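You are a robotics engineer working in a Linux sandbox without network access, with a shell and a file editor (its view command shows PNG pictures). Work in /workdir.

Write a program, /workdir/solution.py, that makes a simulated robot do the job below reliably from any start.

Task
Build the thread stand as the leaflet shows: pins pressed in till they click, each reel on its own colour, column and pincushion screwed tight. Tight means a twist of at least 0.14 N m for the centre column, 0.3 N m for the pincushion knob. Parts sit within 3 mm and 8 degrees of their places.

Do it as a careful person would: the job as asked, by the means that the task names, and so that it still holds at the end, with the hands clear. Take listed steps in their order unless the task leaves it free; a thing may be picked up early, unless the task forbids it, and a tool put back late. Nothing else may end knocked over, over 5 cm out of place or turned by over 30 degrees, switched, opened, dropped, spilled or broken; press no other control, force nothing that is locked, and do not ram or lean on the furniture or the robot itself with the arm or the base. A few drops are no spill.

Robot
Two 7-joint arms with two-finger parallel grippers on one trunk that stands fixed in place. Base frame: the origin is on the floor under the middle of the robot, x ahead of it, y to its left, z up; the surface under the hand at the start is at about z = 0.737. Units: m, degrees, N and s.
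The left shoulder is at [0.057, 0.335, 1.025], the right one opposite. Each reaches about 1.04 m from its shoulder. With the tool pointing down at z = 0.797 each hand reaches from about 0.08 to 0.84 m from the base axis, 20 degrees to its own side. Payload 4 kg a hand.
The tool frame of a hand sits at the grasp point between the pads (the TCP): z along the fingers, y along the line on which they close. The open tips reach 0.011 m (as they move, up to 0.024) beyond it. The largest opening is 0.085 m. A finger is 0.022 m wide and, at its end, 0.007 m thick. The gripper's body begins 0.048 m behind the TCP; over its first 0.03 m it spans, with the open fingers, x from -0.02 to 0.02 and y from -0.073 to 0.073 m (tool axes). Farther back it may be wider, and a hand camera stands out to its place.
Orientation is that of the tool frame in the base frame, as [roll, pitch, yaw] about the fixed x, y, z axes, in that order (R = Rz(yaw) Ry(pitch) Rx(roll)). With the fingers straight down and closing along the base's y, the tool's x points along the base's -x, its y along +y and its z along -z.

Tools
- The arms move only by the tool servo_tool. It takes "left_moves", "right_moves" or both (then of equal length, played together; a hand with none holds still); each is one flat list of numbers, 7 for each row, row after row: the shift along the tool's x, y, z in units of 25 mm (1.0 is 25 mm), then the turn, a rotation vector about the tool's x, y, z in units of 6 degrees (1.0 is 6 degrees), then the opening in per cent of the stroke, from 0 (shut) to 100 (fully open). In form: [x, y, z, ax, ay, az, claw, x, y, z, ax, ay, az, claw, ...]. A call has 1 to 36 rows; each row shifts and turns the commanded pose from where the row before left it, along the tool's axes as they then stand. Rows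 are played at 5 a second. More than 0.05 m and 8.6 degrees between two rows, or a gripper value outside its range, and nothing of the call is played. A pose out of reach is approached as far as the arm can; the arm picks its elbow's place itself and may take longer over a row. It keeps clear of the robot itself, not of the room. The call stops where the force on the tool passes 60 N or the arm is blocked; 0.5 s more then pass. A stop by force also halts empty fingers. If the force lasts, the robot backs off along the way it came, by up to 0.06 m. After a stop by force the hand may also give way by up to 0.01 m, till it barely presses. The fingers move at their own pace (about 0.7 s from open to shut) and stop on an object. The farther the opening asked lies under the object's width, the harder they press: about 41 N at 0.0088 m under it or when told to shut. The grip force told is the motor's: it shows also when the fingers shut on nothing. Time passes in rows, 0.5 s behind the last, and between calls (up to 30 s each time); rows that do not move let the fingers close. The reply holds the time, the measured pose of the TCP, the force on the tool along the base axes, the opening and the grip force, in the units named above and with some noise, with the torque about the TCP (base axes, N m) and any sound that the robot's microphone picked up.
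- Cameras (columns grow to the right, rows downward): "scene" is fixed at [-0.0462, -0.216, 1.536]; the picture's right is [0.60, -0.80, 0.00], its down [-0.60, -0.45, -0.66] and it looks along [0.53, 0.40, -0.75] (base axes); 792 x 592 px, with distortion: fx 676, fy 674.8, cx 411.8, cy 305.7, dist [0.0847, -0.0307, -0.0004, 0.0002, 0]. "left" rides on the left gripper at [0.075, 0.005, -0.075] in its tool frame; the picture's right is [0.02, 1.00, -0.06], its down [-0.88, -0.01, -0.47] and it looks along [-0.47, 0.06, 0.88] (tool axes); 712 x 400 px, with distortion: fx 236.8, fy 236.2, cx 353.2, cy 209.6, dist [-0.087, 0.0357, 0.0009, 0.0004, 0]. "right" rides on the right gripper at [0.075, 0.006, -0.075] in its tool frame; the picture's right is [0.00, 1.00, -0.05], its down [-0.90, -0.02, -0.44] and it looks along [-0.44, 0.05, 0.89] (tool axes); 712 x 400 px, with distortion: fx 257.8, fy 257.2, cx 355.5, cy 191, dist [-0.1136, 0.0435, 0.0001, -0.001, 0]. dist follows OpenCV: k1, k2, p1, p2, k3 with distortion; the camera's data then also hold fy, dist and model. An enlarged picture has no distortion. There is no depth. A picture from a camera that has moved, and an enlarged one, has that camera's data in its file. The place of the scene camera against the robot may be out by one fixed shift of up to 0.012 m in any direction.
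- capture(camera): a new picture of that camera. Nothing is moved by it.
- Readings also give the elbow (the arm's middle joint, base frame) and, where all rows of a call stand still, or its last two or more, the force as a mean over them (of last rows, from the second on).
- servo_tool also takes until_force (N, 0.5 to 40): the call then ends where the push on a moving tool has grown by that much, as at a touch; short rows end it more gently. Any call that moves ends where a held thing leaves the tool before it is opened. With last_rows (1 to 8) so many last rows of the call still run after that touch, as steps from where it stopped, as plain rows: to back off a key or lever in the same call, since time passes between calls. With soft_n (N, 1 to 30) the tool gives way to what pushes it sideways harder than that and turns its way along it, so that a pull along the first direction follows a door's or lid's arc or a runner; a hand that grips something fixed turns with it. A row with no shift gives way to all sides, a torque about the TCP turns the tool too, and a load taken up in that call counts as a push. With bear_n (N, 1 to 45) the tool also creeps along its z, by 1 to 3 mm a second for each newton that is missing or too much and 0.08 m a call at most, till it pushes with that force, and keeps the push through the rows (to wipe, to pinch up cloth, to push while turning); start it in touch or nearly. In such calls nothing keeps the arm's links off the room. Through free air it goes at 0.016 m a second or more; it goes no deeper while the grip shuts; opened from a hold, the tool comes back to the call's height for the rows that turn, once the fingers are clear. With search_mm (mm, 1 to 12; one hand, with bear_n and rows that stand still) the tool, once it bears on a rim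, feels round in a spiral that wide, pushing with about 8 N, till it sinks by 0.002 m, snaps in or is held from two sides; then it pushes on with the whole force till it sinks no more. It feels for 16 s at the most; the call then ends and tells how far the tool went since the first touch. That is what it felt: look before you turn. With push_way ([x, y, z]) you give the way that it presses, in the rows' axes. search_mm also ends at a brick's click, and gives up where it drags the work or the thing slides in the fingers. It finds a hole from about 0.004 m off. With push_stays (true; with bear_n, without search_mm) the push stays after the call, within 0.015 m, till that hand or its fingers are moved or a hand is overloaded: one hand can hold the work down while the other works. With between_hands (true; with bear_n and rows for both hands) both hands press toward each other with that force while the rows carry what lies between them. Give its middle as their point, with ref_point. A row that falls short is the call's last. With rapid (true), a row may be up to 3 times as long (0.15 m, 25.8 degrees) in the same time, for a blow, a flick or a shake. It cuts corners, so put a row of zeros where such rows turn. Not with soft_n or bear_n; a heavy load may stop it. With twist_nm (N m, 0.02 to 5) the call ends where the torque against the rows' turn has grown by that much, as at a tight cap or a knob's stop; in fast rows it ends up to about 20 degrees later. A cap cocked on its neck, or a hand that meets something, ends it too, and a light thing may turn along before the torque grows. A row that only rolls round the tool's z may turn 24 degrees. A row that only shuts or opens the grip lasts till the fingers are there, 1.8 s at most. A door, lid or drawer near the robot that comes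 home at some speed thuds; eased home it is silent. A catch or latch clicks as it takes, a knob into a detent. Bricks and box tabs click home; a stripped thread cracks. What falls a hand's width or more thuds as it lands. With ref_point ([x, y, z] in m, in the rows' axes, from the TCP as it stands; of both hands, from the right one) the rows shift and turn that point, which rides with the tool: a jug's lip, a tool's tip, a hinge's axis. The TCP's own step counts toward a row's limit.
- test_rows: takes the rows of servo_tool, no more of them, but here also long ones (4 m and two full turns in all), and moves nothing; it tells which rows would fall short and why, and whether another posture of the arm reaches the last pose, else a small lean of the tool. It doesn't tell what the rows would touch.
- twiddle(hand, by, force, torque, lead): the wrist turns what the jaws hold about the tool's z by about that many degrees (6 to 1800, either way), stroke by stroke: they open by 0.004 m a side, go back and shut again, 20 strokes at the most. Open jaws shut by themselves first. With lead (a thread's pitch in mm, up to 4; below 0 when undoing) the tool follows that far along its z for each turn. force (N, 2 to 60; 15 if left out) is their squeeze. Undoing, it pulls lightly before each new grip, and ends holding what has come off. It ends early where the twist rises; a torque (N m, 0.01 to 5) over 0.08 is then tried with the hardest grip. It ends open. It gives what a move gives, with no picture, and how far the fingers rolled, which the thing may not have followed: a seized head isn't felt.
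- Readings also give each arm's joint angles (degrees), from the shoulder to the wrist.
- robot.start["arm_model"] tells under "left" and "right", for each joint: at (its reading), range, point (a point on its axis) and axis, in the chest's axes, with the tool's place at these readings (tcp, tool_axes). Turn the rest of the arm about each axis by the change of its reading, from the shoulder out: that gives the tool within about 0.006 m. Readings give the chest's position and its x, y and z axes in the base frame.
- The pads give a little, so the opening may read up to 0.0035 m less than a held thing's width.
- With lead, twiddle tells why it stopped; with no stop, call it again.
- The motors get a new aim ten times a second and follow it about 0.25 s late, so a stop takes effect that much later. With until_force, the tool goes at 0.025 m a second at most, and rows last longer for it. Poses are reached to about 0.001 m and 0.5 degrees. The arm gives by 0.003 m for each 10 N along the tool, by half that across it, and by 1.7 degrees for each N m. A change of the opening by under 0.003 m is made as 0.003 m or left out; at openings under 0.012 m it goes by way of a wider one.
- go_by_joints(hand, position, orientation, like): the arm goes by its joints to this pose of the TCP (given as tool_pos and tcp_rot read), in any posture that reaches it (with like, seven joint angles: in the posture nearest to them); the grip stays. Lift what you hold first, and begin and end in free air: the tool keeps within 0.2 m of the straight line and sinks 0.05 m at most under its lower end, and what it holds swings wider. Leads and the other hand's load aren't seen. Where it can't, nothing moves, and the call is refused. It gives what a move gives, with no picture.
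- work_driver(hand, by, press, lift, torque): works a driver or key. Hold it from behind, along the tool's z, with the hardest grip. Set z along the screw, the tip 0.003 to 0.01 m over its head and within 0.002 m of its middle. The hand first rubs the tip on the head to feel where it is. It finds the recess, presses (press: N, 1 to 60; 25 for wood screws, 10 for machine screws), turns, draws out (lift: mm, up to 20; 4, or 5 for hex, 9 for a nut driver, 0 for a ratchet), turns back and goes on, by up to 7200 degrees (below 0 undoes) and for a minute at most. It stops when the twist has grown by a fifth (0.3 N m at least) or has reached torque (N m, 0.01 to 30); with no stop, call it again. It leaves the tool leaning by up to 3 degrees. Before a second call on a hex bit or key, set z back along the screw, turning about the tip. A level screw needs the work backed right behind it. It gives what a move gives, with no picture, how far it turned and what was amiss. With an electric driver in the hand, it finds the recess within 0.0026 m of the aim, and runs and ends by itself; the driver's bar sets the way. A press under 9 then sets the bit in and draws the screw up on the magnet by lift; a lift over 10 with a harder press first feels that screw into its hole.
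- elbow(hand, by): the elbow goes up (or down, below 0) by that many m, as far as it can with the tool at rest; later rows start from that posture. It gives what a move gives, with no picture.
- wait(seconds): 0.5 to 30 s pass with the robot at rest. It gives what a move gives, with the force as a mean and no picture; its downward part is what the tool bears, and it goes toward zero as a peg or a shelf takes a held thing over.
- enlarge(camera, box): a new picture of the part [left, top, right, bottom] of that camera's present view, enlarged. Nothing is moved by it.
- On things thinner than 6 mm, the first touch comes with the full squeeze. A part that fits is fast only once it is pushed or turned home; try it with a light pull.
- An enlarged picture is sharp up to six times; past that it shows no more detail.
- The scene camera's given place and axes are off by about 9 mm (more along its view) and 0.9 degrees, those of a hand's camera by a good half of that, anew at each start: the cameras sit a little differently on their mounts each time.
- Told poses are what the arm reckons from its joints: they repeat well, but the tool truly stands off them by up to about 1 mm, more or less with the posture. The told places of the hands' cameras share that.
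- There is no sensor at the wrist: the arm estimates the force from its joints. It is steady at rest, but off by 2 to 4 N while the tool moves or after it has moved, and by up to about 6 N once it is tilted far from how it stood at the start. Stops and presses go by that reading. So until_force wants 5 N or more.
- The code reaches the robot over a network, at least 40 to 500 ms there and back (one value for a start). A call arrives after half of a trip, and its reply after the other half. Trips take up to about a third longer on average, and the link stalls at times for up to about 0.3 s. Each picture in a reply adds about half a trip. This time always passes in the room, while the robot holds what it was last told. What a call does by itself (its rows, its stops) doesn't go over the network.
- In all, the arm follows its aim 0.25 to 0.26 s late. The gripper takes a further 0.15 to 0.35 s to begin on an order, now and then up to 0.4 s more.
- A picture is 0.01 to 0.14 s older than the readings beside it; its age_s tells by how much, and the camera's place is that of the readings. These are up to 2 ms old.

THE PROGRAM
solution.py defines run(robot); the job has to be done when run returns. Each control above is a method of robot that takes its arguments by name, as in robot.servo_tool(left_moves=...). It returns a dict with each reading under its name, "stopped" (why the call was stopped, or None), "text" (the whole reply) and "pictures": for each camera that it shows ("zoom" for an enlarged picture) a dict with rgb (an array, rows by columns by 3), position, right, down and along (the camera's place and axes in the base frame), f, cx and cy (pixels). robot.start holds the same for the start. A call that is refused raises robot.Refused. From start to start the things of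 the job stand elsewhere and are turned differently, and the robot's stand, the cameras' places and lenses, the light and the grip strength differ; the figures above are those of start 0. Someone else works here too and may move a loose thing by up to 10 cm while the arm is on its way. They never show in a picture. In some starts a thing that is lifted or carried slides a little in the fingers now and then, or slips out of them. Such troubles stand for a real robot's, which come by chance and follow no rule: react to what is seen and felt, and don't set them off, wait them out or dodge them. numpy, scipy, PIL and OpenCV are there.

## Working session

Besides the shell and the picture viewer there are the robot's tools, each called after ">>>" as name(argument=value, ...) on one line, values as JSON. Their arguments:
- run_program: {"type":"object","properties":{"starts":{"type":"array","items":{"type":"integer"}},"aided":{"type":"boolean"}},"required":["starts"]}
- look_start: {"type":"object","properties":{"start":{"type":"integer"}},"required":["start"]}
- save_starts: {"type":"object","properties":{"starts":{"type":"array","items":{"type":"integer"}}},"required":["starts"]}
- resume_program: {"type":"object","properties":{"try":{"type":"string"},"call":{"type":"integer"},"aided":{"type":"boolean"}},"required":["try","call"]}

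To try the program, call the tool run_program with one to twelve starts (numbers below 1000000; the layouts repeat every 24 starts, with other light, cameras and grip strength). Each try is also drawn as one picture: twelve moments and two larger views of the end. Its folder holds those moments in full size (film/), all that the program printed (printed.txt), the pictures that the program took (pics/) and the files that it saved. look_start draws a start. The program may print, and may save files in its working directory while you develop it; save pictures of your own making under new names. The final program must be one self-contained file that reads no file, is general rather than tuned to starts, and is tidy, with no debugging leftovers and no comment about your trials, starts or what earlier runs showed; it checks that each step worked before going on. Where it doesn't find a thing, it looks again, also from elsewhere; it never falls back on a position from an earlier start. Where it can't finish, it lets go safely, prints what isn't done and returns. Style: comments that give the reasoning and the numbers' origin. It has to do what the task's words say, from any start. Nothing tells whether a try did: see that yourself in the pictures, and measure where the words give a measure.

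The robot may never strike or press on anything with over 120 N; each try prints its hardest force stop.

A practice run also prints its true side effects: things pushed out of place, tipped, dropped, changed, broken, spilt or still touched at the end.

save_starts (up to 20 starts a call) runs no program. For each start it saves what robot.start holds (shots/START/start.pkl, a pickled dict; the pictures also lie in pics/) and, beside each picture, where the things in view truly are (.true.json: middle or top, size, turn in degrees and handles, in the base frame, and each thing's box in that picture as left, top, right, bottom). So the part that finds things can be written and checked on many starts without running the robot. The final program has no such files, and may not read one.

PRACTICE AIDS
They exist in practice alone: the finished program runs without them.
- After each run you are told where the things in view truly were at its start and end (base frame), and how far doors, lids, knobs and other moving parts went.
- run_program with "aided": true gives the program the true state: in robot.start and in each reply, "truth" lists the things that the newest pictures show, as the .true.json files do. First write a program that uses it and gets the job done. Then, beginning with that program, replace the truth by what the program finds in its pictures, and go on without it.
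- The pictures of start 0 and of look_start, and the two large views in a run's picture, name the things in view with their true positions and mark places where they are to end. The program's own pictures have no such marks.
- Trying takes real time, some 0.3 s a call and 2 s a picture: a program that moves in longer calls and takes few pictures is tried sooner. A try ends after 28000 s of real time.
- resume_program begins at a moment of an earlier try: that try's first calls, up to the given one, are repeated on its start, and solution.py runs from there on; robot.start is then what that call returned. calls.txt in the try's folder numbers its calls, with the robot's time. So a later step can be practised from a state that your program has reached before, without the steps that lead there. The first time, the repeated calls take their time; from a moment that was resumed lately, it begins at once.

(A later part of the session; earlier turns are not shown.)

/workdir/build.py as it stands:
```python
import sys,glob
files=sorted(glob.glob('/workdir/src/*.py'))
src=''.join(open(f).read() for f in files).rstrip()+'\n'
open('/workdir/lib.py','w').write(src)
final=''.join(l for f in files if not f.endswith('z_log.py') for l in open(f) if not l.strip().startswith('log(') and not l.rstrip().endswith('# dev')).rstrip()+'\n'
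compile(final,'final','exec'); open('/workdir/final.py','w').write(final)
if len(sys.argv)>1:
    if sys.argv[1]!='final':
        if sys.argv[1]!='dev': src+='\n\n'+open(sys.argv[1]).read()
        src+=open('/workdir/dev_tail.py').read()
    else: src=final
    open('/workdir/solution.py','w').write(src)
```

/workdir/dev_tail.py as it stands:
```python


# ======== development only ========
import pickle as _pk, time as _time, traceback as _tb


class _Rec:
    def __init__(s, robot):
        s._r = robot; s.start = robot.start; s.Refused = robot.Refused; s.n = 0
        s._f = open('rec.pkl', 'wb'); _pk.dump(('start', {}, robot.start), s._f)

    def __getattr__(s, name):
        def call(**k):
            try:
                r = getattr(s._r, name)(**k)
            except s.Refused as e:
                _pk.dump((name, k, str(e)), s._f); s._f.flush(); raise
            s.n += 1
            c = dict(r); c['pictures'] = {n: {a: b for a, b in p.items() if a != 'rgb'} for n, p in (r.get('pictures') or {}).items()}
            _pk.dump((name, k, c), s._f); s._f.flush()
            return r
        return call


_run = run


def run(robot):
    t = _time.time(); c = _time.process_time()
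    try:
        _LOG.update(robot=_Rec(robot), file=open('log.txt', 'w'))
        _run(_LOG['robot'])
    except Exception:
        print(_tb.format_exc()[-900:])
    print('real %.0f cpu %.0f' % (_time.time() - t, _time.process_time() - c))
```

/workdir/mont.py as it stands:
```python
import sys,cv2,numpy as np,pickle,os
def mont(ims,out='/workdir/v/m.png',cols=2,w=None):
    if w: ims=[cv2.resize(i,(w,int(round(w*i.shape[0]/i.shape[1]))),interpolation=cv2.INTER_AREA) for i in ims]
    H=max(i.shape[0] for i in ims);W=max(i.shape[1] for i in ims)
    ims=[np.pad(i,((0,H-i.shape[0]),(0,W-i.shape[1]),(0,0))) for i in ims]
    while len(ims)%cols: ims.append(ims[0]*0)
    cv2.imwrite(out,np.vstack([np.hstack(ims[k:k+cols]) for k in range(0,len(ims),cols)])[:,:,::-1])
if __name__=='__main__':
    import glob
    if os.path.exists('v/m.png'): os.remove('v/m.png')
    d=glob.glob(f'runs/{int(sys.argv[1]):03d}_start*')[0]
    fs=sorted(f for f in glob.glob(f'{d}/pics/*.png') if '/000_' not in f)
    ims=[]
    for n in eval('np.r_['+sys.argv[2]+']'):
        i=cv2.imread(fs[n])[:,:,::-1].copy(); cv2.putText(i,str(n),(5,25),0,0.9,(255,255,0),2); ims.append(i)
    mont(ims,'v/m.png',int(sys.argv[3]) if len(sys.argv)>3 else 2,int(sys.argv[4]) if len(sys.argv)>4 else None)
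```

>>> run_program(starts=[2000,2001,2002,2003,2004,2005,2006,2007,2008,2009,2010,2011])

```text
start 2000: the program ran to its end; ended at 1712 s after 878 calls; force stops 0; side effects: none; picture: runs/036_start2000/film.png
truly, at the start (base frame, m): thread stand base middle [0.59, 0.058, 0.767], turned -111.0 degrees; red cotton reel middle [0.385, 0.186, 0.762], turned -145.0 degrees; orange cotton reel middle [0.459, 0.24, 0.771], turned 40.0 degrees; yellow cotton reel middle [0.654, 0.568, 0.762], turned 98.0 degrees; green cotton reel middle [0.511, 0.294, 0.771], turned 67.0 degrees; blue cotton reel middle [0.611, 0.356, 0.771], turned -75.0 degrees; purple cotton reel middle [0.418, 0.333, 0.762], turned 49.0 degrees; wound bobbin middle [0.418, 0.014, 0.755], turned -169.0 degrees; wound bobbin middle [0.343, -0.251, 0.755], turned 65.0 degrees; wound bobbin middle [0.385, 0.056, 0.755], turned -78.0 degrees; wound bobbin middle [0.343, -0.285, 0.755], turned -113.0 degrees; wound bobbin middle [0.473, -0.011, 0.755], turned 98.0 degrees; bobbin tier middle [0.523, -0.275, 0.763], turned -29.0 degrees; spool pin middle [0.698, 0.24, 0.779], turned -38.0 degrees; spool pin middle [0.681, 0.268, 0.779], turned 61.0 degrees; spool pin middle [0.718, 0.313, 0.779], turned 29.0 degrees
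truly, at the end (base frame, m): thread stand base middle [0.59, 0.058, 0.767], turned -111.0 degrees; red cotton reel middle [0.535, 0.079, 0.793], turned -154.0 degrees; orange cotton reel middle [0.544, 0.02, 0.793], turned 40.0 degrees; yellow cotton reel middle [0.6, -0.002, 0.793], turned 99.0 degrees; green cotton reel middle [0.647, 0.036, 0.793], turned 67.0 degrees; blue cotton reel middle [0.638, 0.095, 0.793], turned -75.0 degrees; purple cotton reel middle [0.582, 0.117, 0.793], turned 49.0 degrees; wound bobbin middle [0.624, 0.066, 0.866], turned -160.0 degrees; wound bobbin middle [0.569, 0.03, 0.866], turned 88.0 degrees; wound bobbin middle [0.609, 0.028, 0.866], turned -69.0 degrees; wound bobbin middle [0.558, 0.069, 0.866], turned -52.0 degrees; wound bobbin middle [0.592, 0.092, 0.866], turned -72.0 degrees; bobbin tier middle [0.59, 0.057, 0.866], turned -39.0 degrees; spool pin middle [0.647, 0.036, 0.79], turned -38.0 degrees; spool pin middle [0.6, -0.002, 0.79], turned 58.0 degrees; spool pin middle [0.534, 0.08, 0.79], turned 12.0 degrees

start 2001: the program ran to its end; ended at 1808 s after 817 calls; force stops 0; side effects: none; picture: runs/036_start2001/film.png
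truly, at the start (base frame, m): thread stand base middle [0.391, 0.025, 0.775], turned 164.0 degrees; red cotton reel middle [0.307, 0.422, 0.779], turned 87.0 degrees; orange cotton reel middle [0.448, 0.243, 0.779], turned -156.0 degrees; yellow cotton reel middle [0.294, 0.268, 0.779], turned 149.0 degrees; green cotton reel middle [0.439, 0.4, 0.779], turned -161.0 degrees; blue cotton reel middle [0.408, 0.207, 0.779], turned 14.0 degrees; purple cotton reel middle [0.289, 0.16, 0.779], turned 151.0 degrees; wound bobbin middle [0.287, -0.325, 0.763], turned -179.0 degrees; wound bobbin middle [0.228, -0.02, 0.754], turned 31.0 degrees; wound bobbin middle [0.328, -0.403, 0.763], turned 44.0 degrees; wound bobbin middle [0.25, -0.184, 0.763], turned 149.0 degrees; wound bobbin middle [0.394, -0.124, 0.763], turned 120.0 degrees; bobbin tier middle [0.497, -0.251, 0.771], turned -64.0 degrees; spool pin middle [0.509, 0.214, 0.787], turned 63.0 degrees; spool pin middle [0.528, 0.233, 0.787], turned -135.0 degrees; spool pin middle [0.53, 0.271, 0.787], turned -93.0 degrees
truly, at the end (base frame, m): thread stand base middle [0.39, 0.026, 0.775], turned 160.0 degrees; red cotton reel middle [0.412, 0.084, 0.802], turned 87.0 degrees; orange cotton reel middle [0.351, 0.073, 0.802], turned -116.0 degrees; yellow cotton reel middle [0.329, 0.015, 0.802], turned 151.0 degrees; green cotton reel middle [0.369, -0.033, 0.802], turned -160.0 degrees; blue cotton reel middle [0.43, -0.021, 0.802], turned 16.0 degrees; purple cotton reel middle [0.451, 0.036, 0.802], turned 153.0 degrees; wound bobbin middle [0.4, -0.008, 0.876], turned -167.0 degrees; wound bobbin middle [0.427, 0.024, 0.876], turned 30.0 degrees; wound bobbin middle [0.403, 0.059, 0.876], turned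 45.0 degrees; wound bobbin middle [0.361, 0.006, 0.876], turned 161.0 degrees; wound bobbin middle [0.363, 0.047, 0.876], turned 132.0 degrees; bobbin tier middle [0.391, 0.026, 0.876], turned -56.0 degrees; spool pin middle [0.329, 0.015, 0.799], turned 30.0 degrees; spool pin middle [0.43, -0.021, 0.799], turned -134.0 degrees; spool pin middle [0.369, -0.032, 0.799], turned -93.0 degrees

start 2002: the program ran to its end; ended at 1836 s after 985 calls; force stops 0; side effects: none; picture: runs/036_start2002/film.png
truly, at the start (base frame, m): thread stand base middle [0.4, -0.008, 0.773], turned 65.0 degrees; red cotton reel middle [0.294, 0.239, 0.777], turned 92.0 degrees; orange cotton reel middle [0.417, 0.374, 0.777], turned 47.0 degrees; yellow cotton reel middle [0.364, 0.256, 0.777], turned 59.0 degrees; green cotton reel middle [0.304, 0.366, 0.777], turned 55.0 degrees; blue cotton reel middle [0.38, 0.165, 0.777], turned -75.0 degrees; purple cotton reel middle [0.265, 0.342, 0.777], turned -176.0 degrees; wound bobbin middle [0.456, -0.154, 0.761], turned -54.0 degrees; wound bobbin middle [0.306, -0.234, 0.761], turned 119.0 degrees; wound bobbin middle [0.322, -0.527, 0.752], turned -117.0 degrees; wound bobbin middle [0.41, -0.364, 0.761], turned 55.0 degrees; wound bobbin middle [0.316, -0.342, 0.761], turned -157.0 degrees; bobbin tier middle [0.582, -0.281, 0.769], turned -143.0 degrees; spool pin middle [0.512, 0.153, 0.785], turned 124.0 degrees; spool pin middle [0.532, 0.187, 0.785], turned 89.0 degrees; spool pin middle [0.549, 0.219, 0.785], turned -109.0 degrees
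truly, at the end (base frame, m): thread stand base middle [0.4, -0.01, 0.773], turned 56.0 degrees; red cotton reel middle [0.451, -0.044, 0.8], turned 88.0 degrees; orange cotton reel middle [0.456, 0.017, 0.8], turned 41.0 degrees; yellow cotton reel middle [0.405, 0.052, 0.8], turned 52.0 degrees; green cotton reel middle [0.349, 0.025, 0.8], turned 0.0 degrees; blue cotton reel middle [0.344, -0.037, 0.8], turned -81.0 degrees; purple cotton reel middle [0.396, -0.072, 0.8], turned 2.0 degrees; wound bobbin middle [0.392, -0.045, 0.875], turned -59.0 degrees; wound bobbin middle [0.428, 0.012, 0.875], turned 128.0 degrees; wound bobbin middle [0.388, 0.023, 0.875], turned -91.0 degrees; wound bobbin middle [0.365, -0.012, 0.875], turned 100.0 degrees; wound bobbin middle [0.431, -0.03, 0.875], turned -160.0 degrees; bobbin tier middle [0.401, -0.01, 0.875], turned -159.0 degrees; spool pin middle [0.349, 0.025, 0.797], turned 79.0 degrees; spool pin middle [0.344, -0.037, 0.797], turned 83.0 degrees; spool pin middle [0.396, -0.072, 0.797], turned -111.0 degrees

start 2003: the program ran to its end; ended at 2062 s after 1160 calls; force stops 0; side effects: none; picture: runs/036_start2003/film.png
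truly, at the start (base frame, m): thread stand base middle [0.401, 0.088, 0.763], turned -22.0 degrees; red cotton reel middle [0.28, 0.248, 0.767], turned -81.0 degrees; orange cotton reel middle [0.288, 0.352, 0.767], turned 25.0 degrees; yellow cotton reel middle [0.47, 0.382, 0.767], turned 164.0 degrees; green cotton reel middle [0.444, 0.446, 0.767], turned -180.0 degrees; blue cotton reel middle [0.275, 0.412, 0.767], turned 49.0 degrees; purple cotton reel middle [0.291, 0.578, 0.758], turned 162.0 degrees; wound bobbin middle [0.333, -0.357, 0.743], turned 138.0 degrees; wound bobbin middle [0.355, -0.074, 0.751], turned 175.0 degrees; wound bobbin middle [0.286, -0.212, 0.751], turned -90.0 degrees; wound bobbin middle [0.248, 0.034, 0.743], turned 32.0 degrees; wound bobbin middle [0.484, -0.29, 0.751], turned -166.0 degrees; bobbin tier middle [0.577, -0.214, 0.759], turned -116.0 degrees; spool pin middle [0.509, 0.298, 0.775], turned 99.0 degrees; spool pin middle [0.525, 0.335, 0.775], turned 32.0 degrees; spool pin middle [0.524, 0.372, 0.775], turned -88.0 degrees
truly, at the end (base frame, m): thread stand base middle [0.401, 0.088, 0.763], turned -26.0 degrees; red cotton reel middle [0.375, 0.035, 0.789], turned -102.0 degrees; orange cotton reel middle [0.435, 0.038, 0.789], turned -109.0 degrees; yellow cotton reel middle [0.461, 0.093, 0.789], turned 170.0 degrees; green cotton reel middle [0.427, 0.143, 0.789], turned -176.0 degrees; blue cotton reel middle [0.367, 0.138, 0.789], turned 53.0 degrees; purple cotton reel middle [0.341, 0.084, 0.789], turned 107.0 degrees; wound bobbin middle [0.425, 0.064, 0.861], turned -174.0 degrees; wound bobbin middle [0.432, 0.104, 0.861], turned -175.0 degrees; wound bobbin middle [0.385, 0.058, 0.861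], turned -93.0 degrees; wound bobbin middle [0.367, 0.094, 0.861], turned 22.0 degrees; wound bobbin middle [0.396, 0.123, 0.861], turned -156.0 degrees; bobbin tier middle [0.401, 0.089, 0.862], turned -99.0 degrees; spool pin middle [0.374, 0.034, 0.786], turned 105.0 degrees; spool pin middle [0.461, 0.093, 0.786], turned 37.0 degrees; spool pin middle [0.427, 0.143, 0.786], turned -83.0 degrees

start 2004: the program ran to its end; ended at 1974 s after 840 calls; force stops 0; side effects: none; picture: runs/036_start2004/film.png
truly, at the start (base frame, m): thread stand base middle [0.474, -0.074, 0.766], turned -73.0 degrees; red cotton reel middle [0.423, 0.252, 0.77], turned 96.0 degrees; orange cotton reel middle [0.295, 0.032, 0.77], turned -96.0 degrees; yellow cotton reel middle [0.305, 0.178, 0.77], turned 104.0 degrees; green cotton reel middle [0.472, 0.044, 0.77], turned 144.0 degrees; blue cotton reel middle [0.311, 0.135, 0.77], turned 65.0 degrees; purple cotton reel middle [0.437, 0.326, 0.77], turned 116.0 degrees; wound bobbin middle [0.356, -0.082, 0.754], turned 28.0 degrees; wound bobbin middle [0.345, -0.478, 0.754], turned 101.0 degrees; wound bobbin middle [0.313, -0.351, 0.754], turned -177.0 degrees; wound bobbin middle [0.454, -0.252, 0.754], turned 75.0 degrees; wound bobbin middle [0.438, -0.446, 0.754], turned -67.0 degrees; bobbin tier middle [0.588, -0.391, 0.762], turned -18.0 degrees; spool pin middle [0.56, 0.098, 0.779], turned -89.0 degrees; spool pin middle [0.559, 0.137, 0.779], turned -73.0 degrees; spool pin middle [0.531, 0.171, 0.779], turned 173.0 degrees
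truly, at the end (base frame, m): thread stand base middle [0.473, -0.073, 0.766], turned -84.0 degrees; red cotton reel middle [0.411, -0.081, 0.794], turned 90.0 degrees; orange cotton reel middle [0.448, -0.131, 0.794], turned -102.0 degrees; yellow cotton reel middle [0.51, -0.125, 0.794], turned 110.0 degrees; green cotton reel middle [0.536, -0.066, 0.794], turned 73.0 degrees; blue cotton reel middle [0.498, -0.016, 0.794], turned 63.0 degrees; purple cotton reel middle [0.436, -0.023, 0.794], turned 97.0 degrees; wound bobbin middle [0.441, -0.075, 0.88], turned -12.0 degrees; wound bobbin middle [0.428, -0.177, 0.754], turned 177.0 degrees; wound bobbin middle [0.46, -0.039, 0.869], turned 28.0 degrees; wound bobbin middle [0.501, -0.05, 0.869], turned 103.0 degrees; wound bobbin middle [0.505, -0.093, 0.869], turned -54.0 degrees; bobbin tier middle [0.474, -0.073, 0.87], turned -13.0 degrees; spool pin middle [0.436, -0.023, 0.791], turned -111.0 degrees; spool pin middle [0.498, -0.016, 0.791], turned -75.0 degrees; spool pin middle [0.447, -0.131, 0.791], turned 168.0 degrees

start 2005: the program did not end by itself; ended at 174 s after 107 calls; force stops 0; side effects: stand column is still touched; picture: runs/036_start2005/film.png
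truly, at the start (base frame, m): thread stand base middle [0.526, 0.182, 0.767], turned -124.0 degrees; red cotton reel middle [0.396, 0.428, 0.771], turned 120.0 degrees; orange cotton reel middle [0.508, 0.413, 0.771], turned -148.0 degrees; yellow cotton reel middle [0.39, 0.275, 0.771], turned 173.0 degrees; green cotton reel middle [0.573, 0.614, 0.762], turned 34.0 degrees; blue cotton reel middle [0.592, 0.541, 0.771], turned -83.0 degrees; purple cotton reel middle [0.512, 0.552, 0.771], turned -19.0 degrees; wound bobbin middle [0.347, -0.246, 0.755], turned 151.0 degrees; wound bobbin middle [0.397, -0.079, 0.755], turned 176.0 degrees; wound bobbin middle [0.448, 0.028, 0.755], turned 107.0 degrees; wound bobbin middle [0.343, 0.166, 0.755], turned 93.0 degrees; wound bobbin middle [0.342, 0.114, 0.755], turned -159.0 degrees; bobbin tier middle [0.577, -0.188, 0.763], turned 6.0 degrees; spool pin middle [0.632, 0.269, 0.78], turned -90.0 degrees; spool pin middle [0.642, 0.336, 0.78], turned 137.0 degrees; spool pin middle [0.625, 0.381, 0.78], turned -85.0 degrees
truly, at the end (base frame, m): thread stand base middle [0.526, 0.182, 0.767], turned -124.0 degrees; red cotton reel middle [0.396, 0.428, 0.771], turned 120.0 degrees; orange cotton reel middle [0.508, 0.413, 0.771], turned -148.0 degrees; yellow cotton reel middle [0.39, 0.275, 0.771], turned 173.0 degrees; green cotton reel middle [0.573, 0.614, 0.762], turned 34.0 degrees; blue cotton reel middle [0.592, 0.541, 0.771], turned -83.0 degrees; purple cotton reel middle [0.512, 0.552, 0.771], turned -19.0 degrees; wound bobbin middle [0.347, -0.246, 0.755], turned 151.0 degrees; wound bobbin middle [0.397, -0.079, 0.755], turned 176.0 degrees; wound bobbin middle [0.448, 0.028, 0.755], turned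 107.0 degrees; wound bobbin middle [0.343, 0.166, 0.755], turned 93.0 degrees; wound bobbin middle [0.342, 0.114, 0.755], turned -159.0 degrees; bobbin tier middle [0.577, -0.188, 0.763], turned 6.0 degrees; spool pin middle [0.632, 0.269, 0.78], turned -90.0 degrees; spool pin middle [0.642, 0.336, 0.78], turned 137.0 degrees; spool pin middle [0.625, 0.381, 0.78], turned -85.0 degrees

start 2006: the program did not end by itself; ended at 136 s after 84 calls; force stops 0; side effects: none; picture: runs/036_start2006/film.png
truly, at the start (base frame, m): thread stand base middle [0.432, -0.002, 0.76], turned -66.0 degrees; red cotton reel middle [0.422, 0.371, 0.764], turned 81.0 degrees; orange cotton reel middle [0.289, 0.252, 0.764], turned -102.0 degrees; yellow cotton reel middle [0.368, 0.308, 0.764], turned -55.0 degrees; green cotton reel middle [0.31, 0.016, 0.764], turned -75.0 degrees; blue cotton reel middle [0.328, 0.365, 0.764], turned 51.0 degrees; purple cotton reel middle [0.274, 0.115, 0.764], turned -147.0 degrees; wound bobbin middle [0.384, -0.405, 0.748], turned 84.0 degrees; wound bobbin middle [0.312, -0.112, 0.748], turned -126.0 degrees; wound bobbin middle [0.273, -0.107, 0.748], turned 22.0 degrees; wound bobbin middle [0.422, -0.457, 0.748], turned 154.0 degrees; wound bobbin middle [0.35, -0.313, 0.748], turned -98.0 degrees; bobbin tier middle [0.523, -0.353, 0.756], turned -68.0 degrees; spool pin middle [0.538, 0.15, 0.773], turned 115.0 degrees; spool pin middle [0.539, 0.189, 0.773], turned -92.0 degrees; spool pin middle [0.54, 0.227, 0.773], turned -23.0 degrees
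truly, at the end (base frame, m): thread stand base middle [0.432, -0.002, 0.76], turned -66.0 degrees; red cotton reel middle [0.422, 0.371, 0.764], turned 81.0 degrees; orange cotton reel middle [0.289, 0.252, 0.764], turned -102.0 degrees; yellow cotton reel middle [0.368, 0.308, 0.764], turned -55.0 degrees; green cotton reel middle [0.31, 0.016, 0.764], turned -75.0 degrees; blue cotton reel middle [0.328, 0.365, 0.764], turned 51.0 degrees; purple cotton reel middle [0.274, 0.115, 0.764], turned -147.0 degrees; wound bobbin middle [0.384, -0.405, 0.748], turned 84.0 degrees; wound bobbin middle [0.312, -0.112, 0.748], turned -126.0 degrees; wound bobbin middle [0.273, -0.107, 0.748], turned 22.0 degrees; wound bobbin middle [0.422, -0.457, 0.748], turned 154.0 degrees; wound bobbin middle [0.35, -0.313, 0.748], turned -98.0 degrees; bobbin tier middle [0.523, -0.353, 0.756], turned -68.0 degrees; spool pin middle [0.538, 0.15, 0.773], turned 115.0 degrees; spool pin middle [0.539, 0.189, 0.773], turned -92.0 degrees; spool pin middle [0.54, 0.227, 0.773], turned -23.0 degrees

start 2007: the program ran to its end; ended at 1862 s after 1045 calls; force stops 0; side effects: none; picture: runs/036_start2007/film.png
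truly, at the start (base frame, m): thread stand base middle [0.532, 0.171, 0.757], turned -92.0 degrees; red cotton reel middle [0.523, 0.565, 0.76], turned 89.0 degrees; orange cotton reel middle [0.508, 0.635, 0.752], turned -154.0 degrees; yellow cotton reel middle [0.374, 0.436, 0.76], turned -4.0 degrees; green cotton reel middle [0.517, 0.32, 0.76], turned -146.0 degrees; blue cotton reel middle [0.408, 0.531, 0.76], turned 23.0 degrees; purple cotton reel middle [0.373, 0.359, 0.76], turned -86.0 degrees; wound bobbin middle [0.473, -0.234, 0.745], turned 33.0 degrees; wound bobbin middle [0.326, 0.12, 0.745], turned 109.0 degrees; wound bobbin middle [0.291, 0.071, 0.74], turned -106.0 degrees; wound bobbin middle [0.347, 0.285, 0.745], turned -52.0 degrees; wound bobbin middle [0.271, -0.086, 0.74], turned 77.0 degrees; bobbin tier middle [0.615, -0.202, 0.753], turned 92.0 degrees; spool pin middle [0.613, 0.328, 0.769], turned 96.0 degrees; spool pin middle [0.619, 0.366, 0.769], turned -94.0 degrees; spool pin middle [0.624, 0.404, 0.769], turned 33.0 degrees
truly, at the end (base frame, m): thread stand base middle [0.532, 0.17, 0.757], turned -93.0 degrees; red cotton reel middle [0.47, 0.174, 0.783], turned 37.0 degrees; orange cotton reel middle [0.498, 0.119, 0.783], turned -170.0 degrees; yellow cotton reel middle [0.559, 0.116, 0.783], turned -8.0 degrees; green cotton reel middle [0.593, 0.167, 0.783], turned -150.0 degrees; blue cotton reel middle [0.566, 0.221, 0.783], turned 19.0 degrees; purple cotton reel middle [0.505, 0.225, 0.783], turned -92.0 degrees; wound bobbin middle [0.559, 0.148, 0.857], turned 42.0 degrees; wound bobbin middle [0.519, 0.138, 0.857], turned 117.0 degrees; wound bobbin middle [0.563, 0.189, 0.857], turned -80.0 degrees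; wound bobbin middle [0.497, 0.173, 0.857], turned -67.0 degrees; wound bobbin middle [0.524, 0.204, 0.857], turned 111.0 degrees; bobbin tier middle [0.532, 0.17, 0.858], turned 122.0 degrees; spool pin middle [0.47, 0.174, 0.781], turned 49.0 degrees; spool pin middle [0.498, 0.119, 0.781], turned -101.0 degrees; spool pin middle [0.559, 0.116, 0.781], turned 35.0 degrees

start 2008: the program ran to its end; ended at 3988 s after 1960 calls; force stops 0; side effects: none; picture: runs/036_start2008/film.png
truly, at the start (base frame, m): thread stand base middle [0.577, 0.198, 0.771], turned -90.0 degrees; red cotton reel middle [0.617, 0.569, 0.775], turned 155.0 degrees; orange cotton reel middle [0.441, 0.382, 0.775], turned 45.0 degrees; yellow cotton reel middle [0.509, 0.582, 0.775], turned 173.0 degrees; green cotton reel middle [0.441, 0.177, 0.775], turned -163.0 degrees; blue cotton reel middle [0.466, 0.253, 0.775], turned 2.0 degrees; purple cotton reel middle [0.449, 0.461, 0.775], turned -114.0 degrees; wound bobbin middle [0.54, 0.042, 0.76], turned -140.0 degrees; wound bobbin middle [0.438, 0.001, 0.76], turned -115.0 degrees; wound bobbin middle [0.451, -0.278, 0.751], turned -50.0 degrees; wound bobbin middle [0.452, 0.3, 0.76], turned 167.0 degrees; wound bobbin middle [0.378, 0.219, 0.76], turned 16.0 degrees; bobbin tier middle [0.588, -0.205, 0.768], turned -93.0 degrees; spool pin middle [0.661, 0.375, 0.784], turned 87.0 degrees; spool pin middle [0.669, 0.409, 0.784], turned -31.0 degrees; spool pin middle [0.669, 0.447, 0.784], turned -49.0 degrees
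truly, at the end (base frame, m): thread stand base middle [0.563, 0.196, 0.771], turned -94.0 degrees; red cotton reel middle [0.616, 0.569, 0.775], turned 155.0 degrees; orange cotton reel middle [0.441, 0.382, 0.775], turned 45.0 degrees; yellow cotton reel middle [0.509, 0.582, 0.775], turned 173.0 degrees; green cotton reel middle [0.441, 0.177, 0.775], turned -163.0 degrees; blue cotton reel middle [0.465, 0.253, 0.775], turned 2.0 degrees; purple cotton reel middle [0.449, 0.461, 0.775], turned -114.0 degrees; wound bobbin middle [0.54, 0.042, 0.76], turned -140.0 degrees; wound bobbin middle [0.437, 0.001, 0.76], turned -115.0 degrees; wound bobbin middle [0.451, -0.278, 0.751], turned -50.0 degrees; wound bobbin middle [0.452, 0.3, 0.76], turned 167.0 degrees; wound bobbin middle [0.378, 0.219, 0.76], turned 16.0 degrees; bobbin tier middle [0.588, -0.205, 0.768], turned -93.0 degrees; spool pin middle [0.501, 0.2, 0.795], turned 49.0 degrees; spool pin middle [0.529, 0.144, 0.795], turned -46.0 degrees; spool pin middle [0.657, 0.368, 0.757], turned 164.0 degrees
Not finished: no hand can get at the pin. Still to be fitted: 1 x pin, 6 x reel, 1 x tier, 5 x bobbin, 1 x pincushion.

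start 2009: the program ran to its end; ended at 2539 s after 1362 calls; force stops 0; side effects: none; picture: runs/036_start2009/film.png
truly, at the start (base frame, m): thread stand base middle [0.485, 0.149, 0.766], turned -5.0 degrees; red cotton reel middle [0.368, 0.026, 0.77], turned 148.0 degrees; orange cotton reel middle [0.308, 0.16, 0.77], turned -15.0 degrees; yellow cotton reel middle [0.299, 0.04, 0.77], turned 90.0 degrees; green cotton reel middle [0.46, 0.543, 0.762], turned -136.0 degrees; blue cotton reel middle [0.435, 0.333, 0.77], turned -124.0 degrees; purple cotton reel middle [0.308, 0.402, 0.77], turned 112.0 degrees; wound bobbin middle [0.361, -0.123, 0.754], turned 145.0 degrees; wound bobbin middle [0.403, -0.327, 0.754], turned 59.0 degrees; wound bobbin middle [0.433, -0.066, 0.754], turned -143.0 degrees; wound bobbin middle [0.424, -0.169, 0.754], turned -150.0 degrees; wound bobbin middle [0.309, -0.199, 0.754], turned 59.0 degrees; bobbin tier middle [0.58, -0.195, 0.762], turned -31.0 degrees; spool pin middle [0.523, 0.254, 0.779], turned -150.0 degrees; spool pin middle [0.537, 0.306, 0.779], turned -69.0 degrees; spool pin middle [0.534, 0.345, 0.779], turned -86.0 degrees
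truly, at the end (base frame, m): thread stand base middle [0.485, 0.149, 0.766], turned -8.0 degrees; red cotton reel middle [0.476, 0.087, 0.794], turned 151.0 degrees; orange cotton reel middle [0.534, 0.11, 0.794], turned -14.0 degrees; yellow cotton reel middle [0.543, 0.172, 0.794], turned 92.0 degrees; green cotton reel middle [0.494, 0.211, 0.794], turned -136.0 degrees; blue cotton reel middle [0.436, 0.187, 0.794], turned -123.0 degrees; purple cotton reel middle [0.427, 0.125, 0.794], turned 92.0 degrees; wound bobbin middle [0.511, 0.175, 0.869], turned 157.0 degrees; wound bobbin middle [0.479, 0.114, 0.869], turned 56.0 degrees; wound bobbin middle [0.469, 0.181, 0.869], turned -117.0 degrees; wound bobbin middle [0.45, 0.144, 0.869], turned -120.0 degrees; wound bobbin middle [0.517, 0.133, 0.869], turned 72.0 degrees; bobbin tier middle [0.485, 0.149, 0.869], turned -9.0 degrees; spool pin middle [0.534, 0.111, 0.791], turned -149.0 degrees; spool pin middle [0.543, 0.172, 0.791], turned -68.0 degrees; spool pin middle [0.435, 0.188, 0.791], turned -86.0 degrees

start 2010: the program ran to its end; ended at 1983 s after 937 calls; force stops 0; side effects: none; picture: runs/036_start2010/film.png
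truly, at the start (base frame, m): thread stand base middle [0.392, 0.075, 0.772], turned 73.0 degrees; red cotton reel middle [0.3, 0.353, 0.775], turned -120.0 degrees; orange cotton reel middle [0.359, 0.372, 0.775], turned -40.0 degrees; yellow cotton reel middle [0.444, 0.43, 0.775], turned -155.0 degrees; green cotton reel middle [0.429, 0.223, 0.775], turned 166.0 degrees; blue cotton reel middle [0.285, 0.165, 0.775], turned 97.0 degrees; purple cotton reel middle [0.277, 0.242, 0.775], turned 139.0 degrees; wound bobbin middle [0.295, -0.227, 0.76], turned -173.0 degrees; wound bobbin middle [0.288, -0.154, 0.76], turned 172.0 degrees; wound bobbin middle [0.334, -0.244, 0.76], turned -171.0 degrees; wound bobbin middle [0.338, -0.356, 0.76], turned 67.0 degrees; wound bobbin middle [0.401, -0.156, 0.76], turned 24.0 degrees; bobbin tier middle [0.596, -0.262, 0.768], turned 78.0 degrees; spool pin middle [0.512, 0.216, 0.784], turned 133.0 degrees; spool pin middle [0.534, 0.24, 0.784], turned 21.0 degrees; spool pin middle [0.535, 0.277, 0.784], turned -148.0 degrees
truly, at the end (base frame, m): thread stand base middle [0.391, 0.076, 0.772], turned 72.0 degrees; red cotton reel middle [0.447, 0.058, 0.797], turned -121.0 degrees; orange cotton reel middle [0.435, 0.115, 0.797], turned -39.0 degrees; yellow cotton reel middle [0.379, 0.135, 0.797], turned -154.0 degrees; green cotton reel middle [0.335, 0.094, 0.797], turned 134.0 degrees; blue cotton reel middle [0.347, 0.037, 0.797], turned 99.0 degrees; purple cotton reel middle [0.403, 0.018, 0.797], turned 149.0 degrees; wound bobbin middle [0.371, 0.104, 0.869], turned -168.0 degrees; wound bobbin middle [0.411, 0.104, 0.869], turned -157.0 degrees; wound bobbin middle [0.359, 0.066, 0.869], turned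 128.0 degrees; wound bobbin middle [0.392, 0.043, 0.869], turned 24.0 degrees; bobbin tier middle [0.391, 0.076, 0.869], turned 72.0 degrees; spool pin middle [0.435, 0.116, 0.795], turned 146.0 degrees; spool pin middle [0.403, 0.018, 0.794], turned 26.0 degrees; spool pin middle [0.347, 0.037, 0.795], turned -157.0 degrees; spool pin middle [0.335, 0.095, 0.794], turned -151.0 degrees

start 2011: the program ran to its end; ended at 1835 s after 953 calls; force stops 0; side effects: none; picture: runs/036_start2011/film.png
truly, at the start (base frame, m): thread stand base middle [0.452, 0.05, 0.775], turned -92.0 degrees; red cotton reel middle [0.282, 0.438, 0.779], turned 54.0 degrees; orange cotton reel middle [0.452, 0.318, 0.779], turned 86.0 degrees; yellow cotton reel middle [0.463, 0.214, 0.779], turned -140.0 degrees; green cotton reel middle [0.278, 0.324, 0.779], turned 11.0 degrees; blue cotton reel middle [0.294, 0.21, 0.779], turned -80.0 degrees; purple cotton reel middle [0.29, 0.381, 0.779], turned -178.0 degrees; wound bobbin middle [0.309, -0.063, 0.763], turned -61.0 degrees; wound bobbin middle [0.266, -0.022, 0.763], turned 7.0 degrees; wound bobbin middle [0.399, -0.354, 0.763], turned 102.0 degrees; wound bobbin middle [0.393, 0.184, 0.763], turned 91.0 degrees; wound bobbin middle [0.289, -0.135, 0.763], turned 54.0 degrees; bobbin tier middle [0.561, -0.265, 0.771], turned -102.0 degrees; spool pin middle [0.532, 0.242, 0.788], turned 17.0 degrees; spool pin middle [0.513, 0.298, 0.788], turned -62.0 degrees; spool pin middle [0.516, 0.317, 0.788], turned -44.0 degrees
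truly, at the end (base frame, m): thread stand base middle [0.452, 0.05, 0.775], turned -102.0 degrees; red cotton reel middle [0.391, 0.063, 0.802], turned -16.0 degrees; orange cotton reel middle [0.41, 0.005, 0.802], turned 86.0 degrees; yellow cotton reel middle [0.471, -0.009, 0.802], turned -141.0 degrees; green cotton reel middle [0.513, 0.037, 0.802], turned 1.0 degrees; blue cotton reel middle [0.493, 0.096, 0.802], turned -82.0 degrees; purple cotton reel middle [0.433, 0.11, 0.802], turned -170.0 degrees; wound bobbin middle [0.476, 0.024, 0.877], turned -47.0 degrees; wound bobbin middle [0.485, 0.065, 0.877], turned 21.0 degrees; wound bobbin middle [0.434, 0.02, 0.877], turned 111.0 degrees; wound bobbin middle [0.449, 0.086, 0.877], turned 83.0 degrees; wound bobbin middle [0.418, 0.058, 0.877], turned 54.0 degrees; bobbin tier middle [0.452, 0.051, 0.877], turned -102.0 degrees; spool pin middle [0.391, 0.063, 0.799], turned -1.0 degrees; spool pin middle [0.494, 0.096, 0.799], turned -90.0 degrees; spool pin middle [0.433, 0.109, 0.799], turned -45.0 degrees
```

```bash
cd /workdir; for s in 2005 2006 2004 2010; do echo == $s; ls runs/036_start$s; cat runs/036_start$s/printed.txt | tail -20; tail -n 3 runs/036_start$s/calls.txt | cut -c1-250; done; free -m
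```

```text
== 2005
calls.txt
film
film.png
pics
printed.txt
solution.py
105 170.1 s enlarge
106 171.8 s servo_tool
107 174.2 s servo_tool
== 2006
calls.txt
film
film.png
pics
printed.txt
solution.py
82 132.8 s enlarge
83 135.0 s servo_tool
84 135.4 s enlarge
== 2004
calls.txt
film
film.png
pics
printed.txt
solution.py
838 1968.5 s servo_tool
839 1971.2 s servo_tool
840 1973.8 s servo_tool
== 2010
calls.txt
film
film.png
pics
printed.txt
solution.py
935 1978.4 s servo_tool
936 1980.5 s servo_tool
937 1982.7 s servo_tool
               total        used        free      shared  buff/cache   available
Mem:            3984         365        3629          13         228        3619
Swap:              0           0           0
```

View /workdir/runs/036_start2010/film.png

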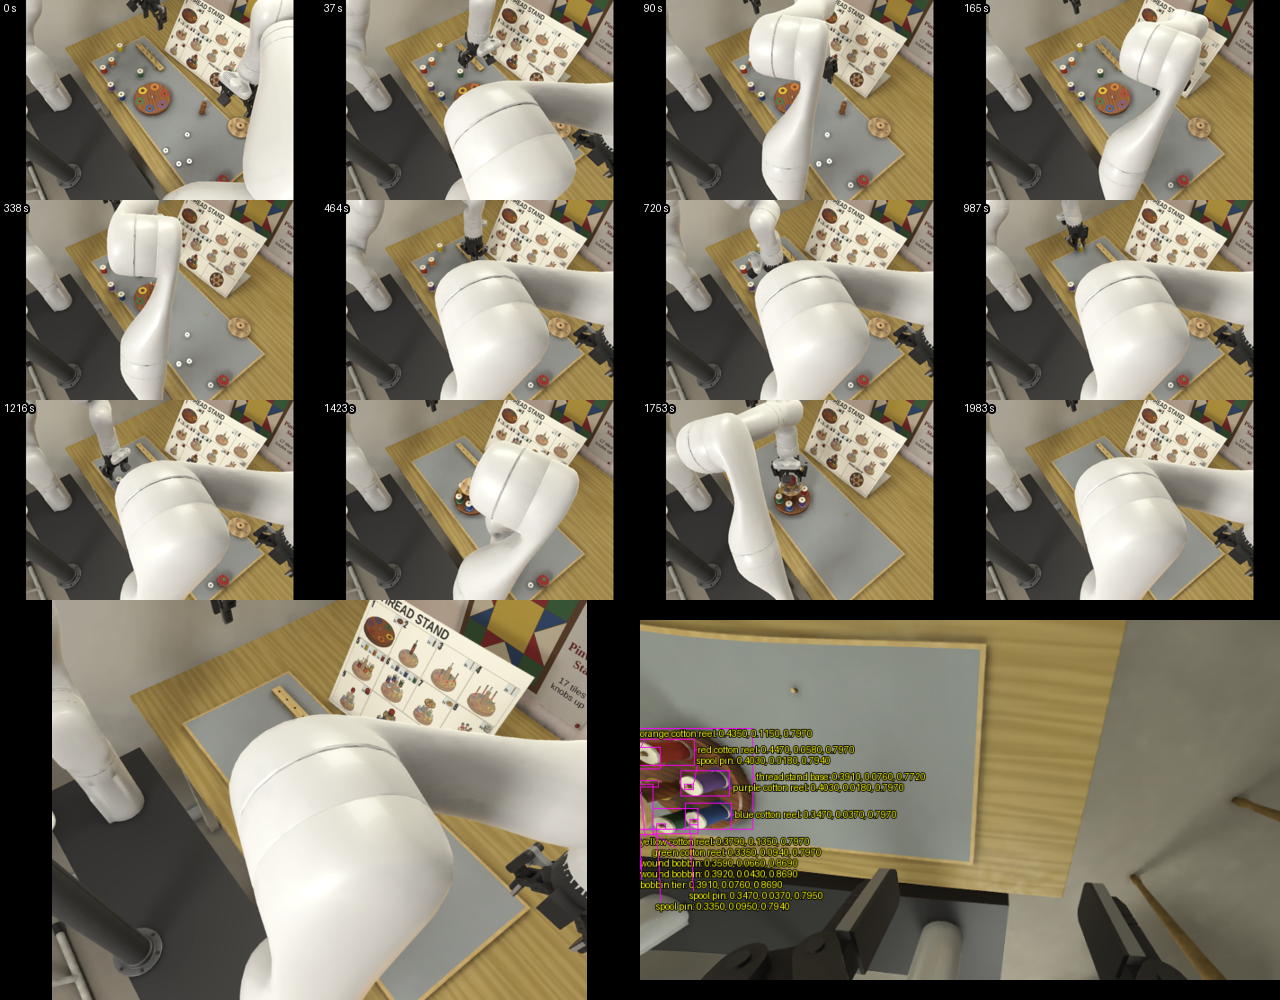

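View /workdir/runs/036_start2004/film.png

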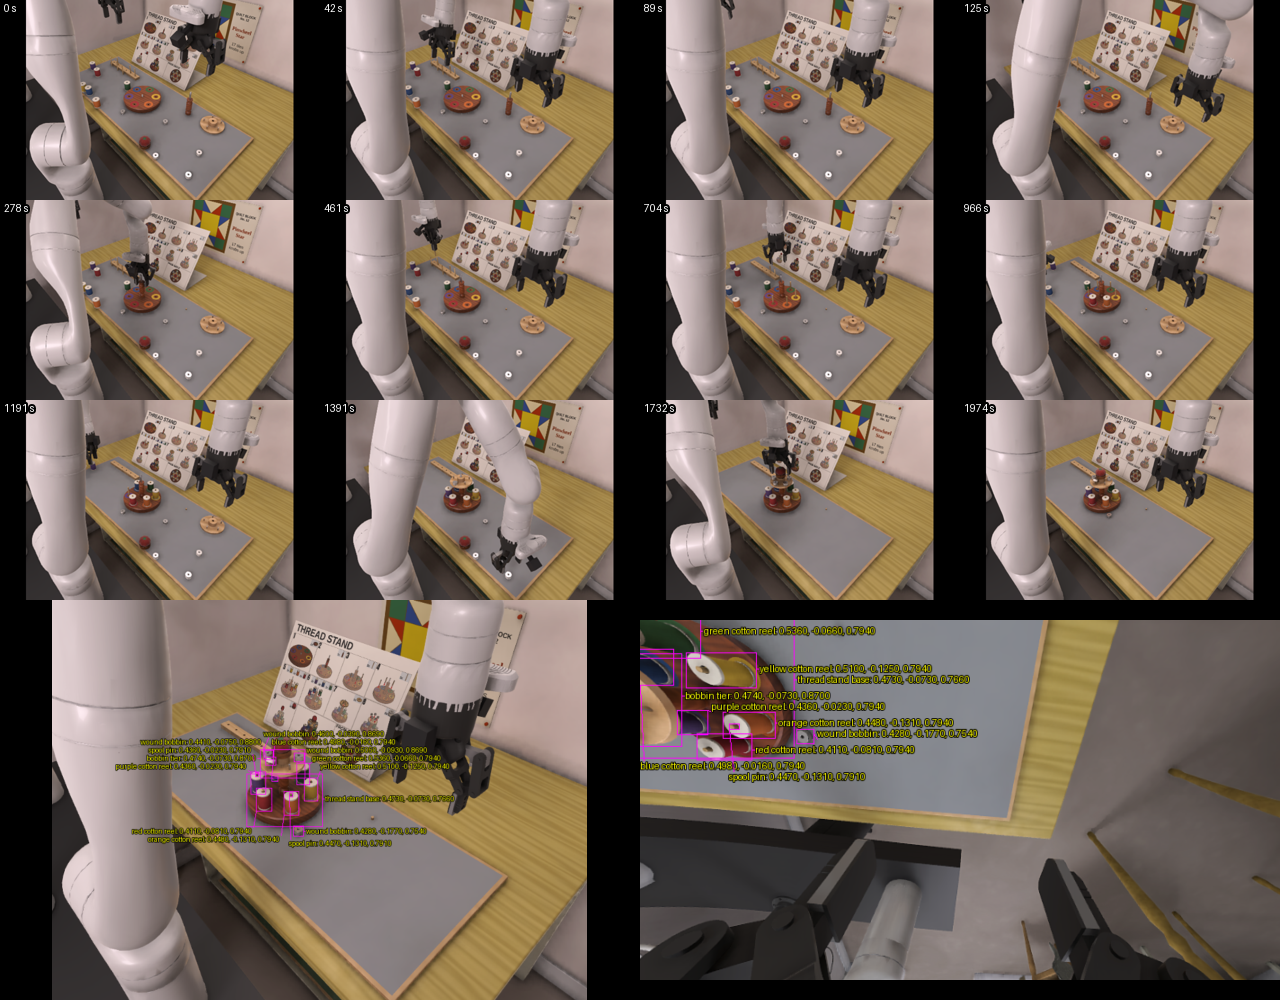

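View /workdir/v/m.png

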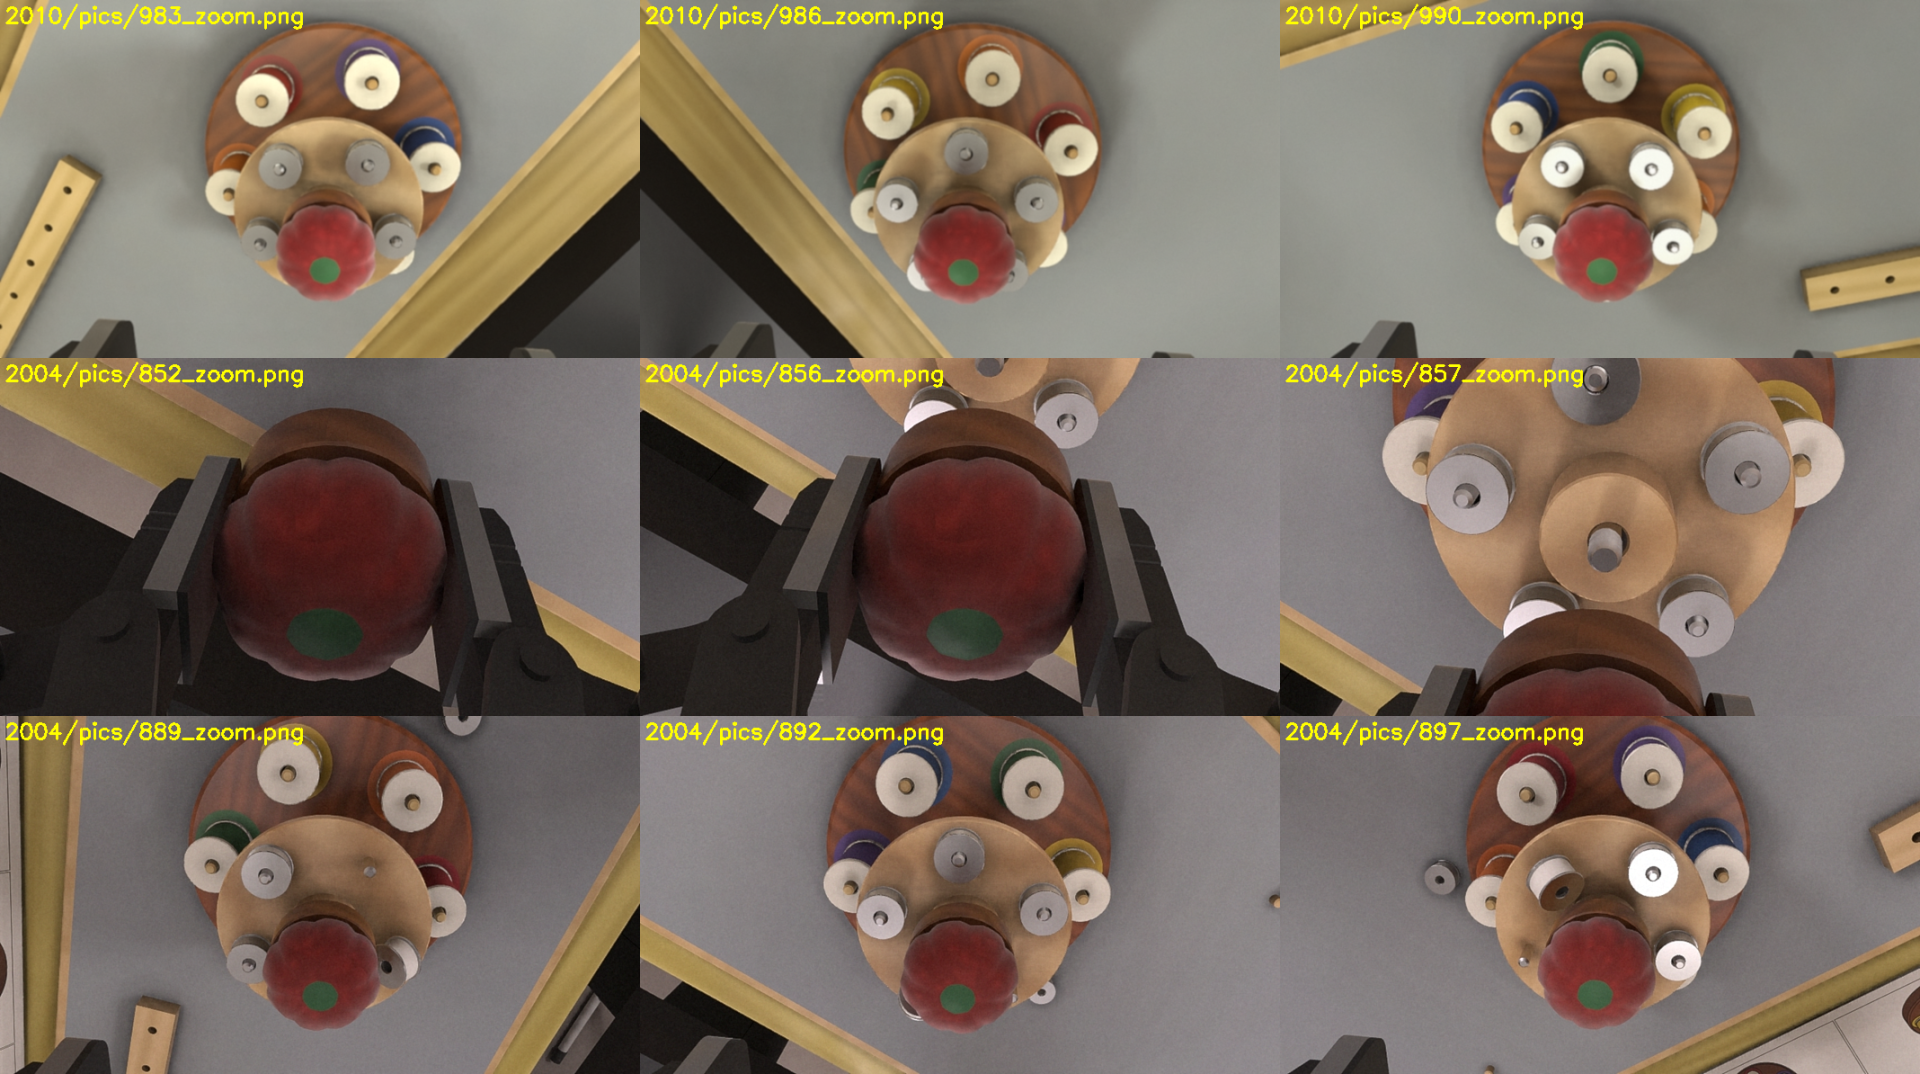

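```bash
cd /workdir && cat > e40.py <<'E'
def run(robot):
    def show(r,tag):
        print(tag,r.get('time'),r.get('left_tool_pos'),r.get('left_tcp_rot'),r.get('left_wrist_force'),r.get('left_torque'),r.get('left_finger_gap'),(r.get('stopped') or '')[:200],r.get('heard'))
    def see():
        r=robot.capture(camera='scene')
        print('   ',[(t['name'][-6:],[round(x*1e3) for x in t['centre']],t.get('tilt')) for t in r['truth'] if 'bobbin' in t['name'] or 'base' in t['name']])
    show(robot.start,'start'); print(robot.start['text'][-700:]); see()
E
python3 build.py e40.py; python3 - <<'E'
import glob,cv2,re
from mont import mont
fs=sorted(glob.glob(f'runs/036_start2008/film/*.png')); print(fs)
print(cv2.imread('runs/036_start2004/pics/897_zoom.png').shape)
E
```

```text
['runs/036_start2008/film/00_0s.png', 'runs/036_start2008/film/01_47s.png', 'runs/036_start2008/film/02_118s.png', 'runs/036_start2008/film/03_268s.png', 'runs/036_start2008/film/04_641s.png', 'runs/036_start2008/film/05_983s.png', 'runs/036_start2008/film/06_1351s.png', 'runs/036_start2008/film/07_1663s.png', 'runs/036_start2008/film/08_2274s.png', 'runs/036_start2008/film/09_2856s.png', 'runs/036_start2008/film/10_3712s.png', 'runs/036_start2008/film/11_3988s.png']
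(398, 712, 3)
```

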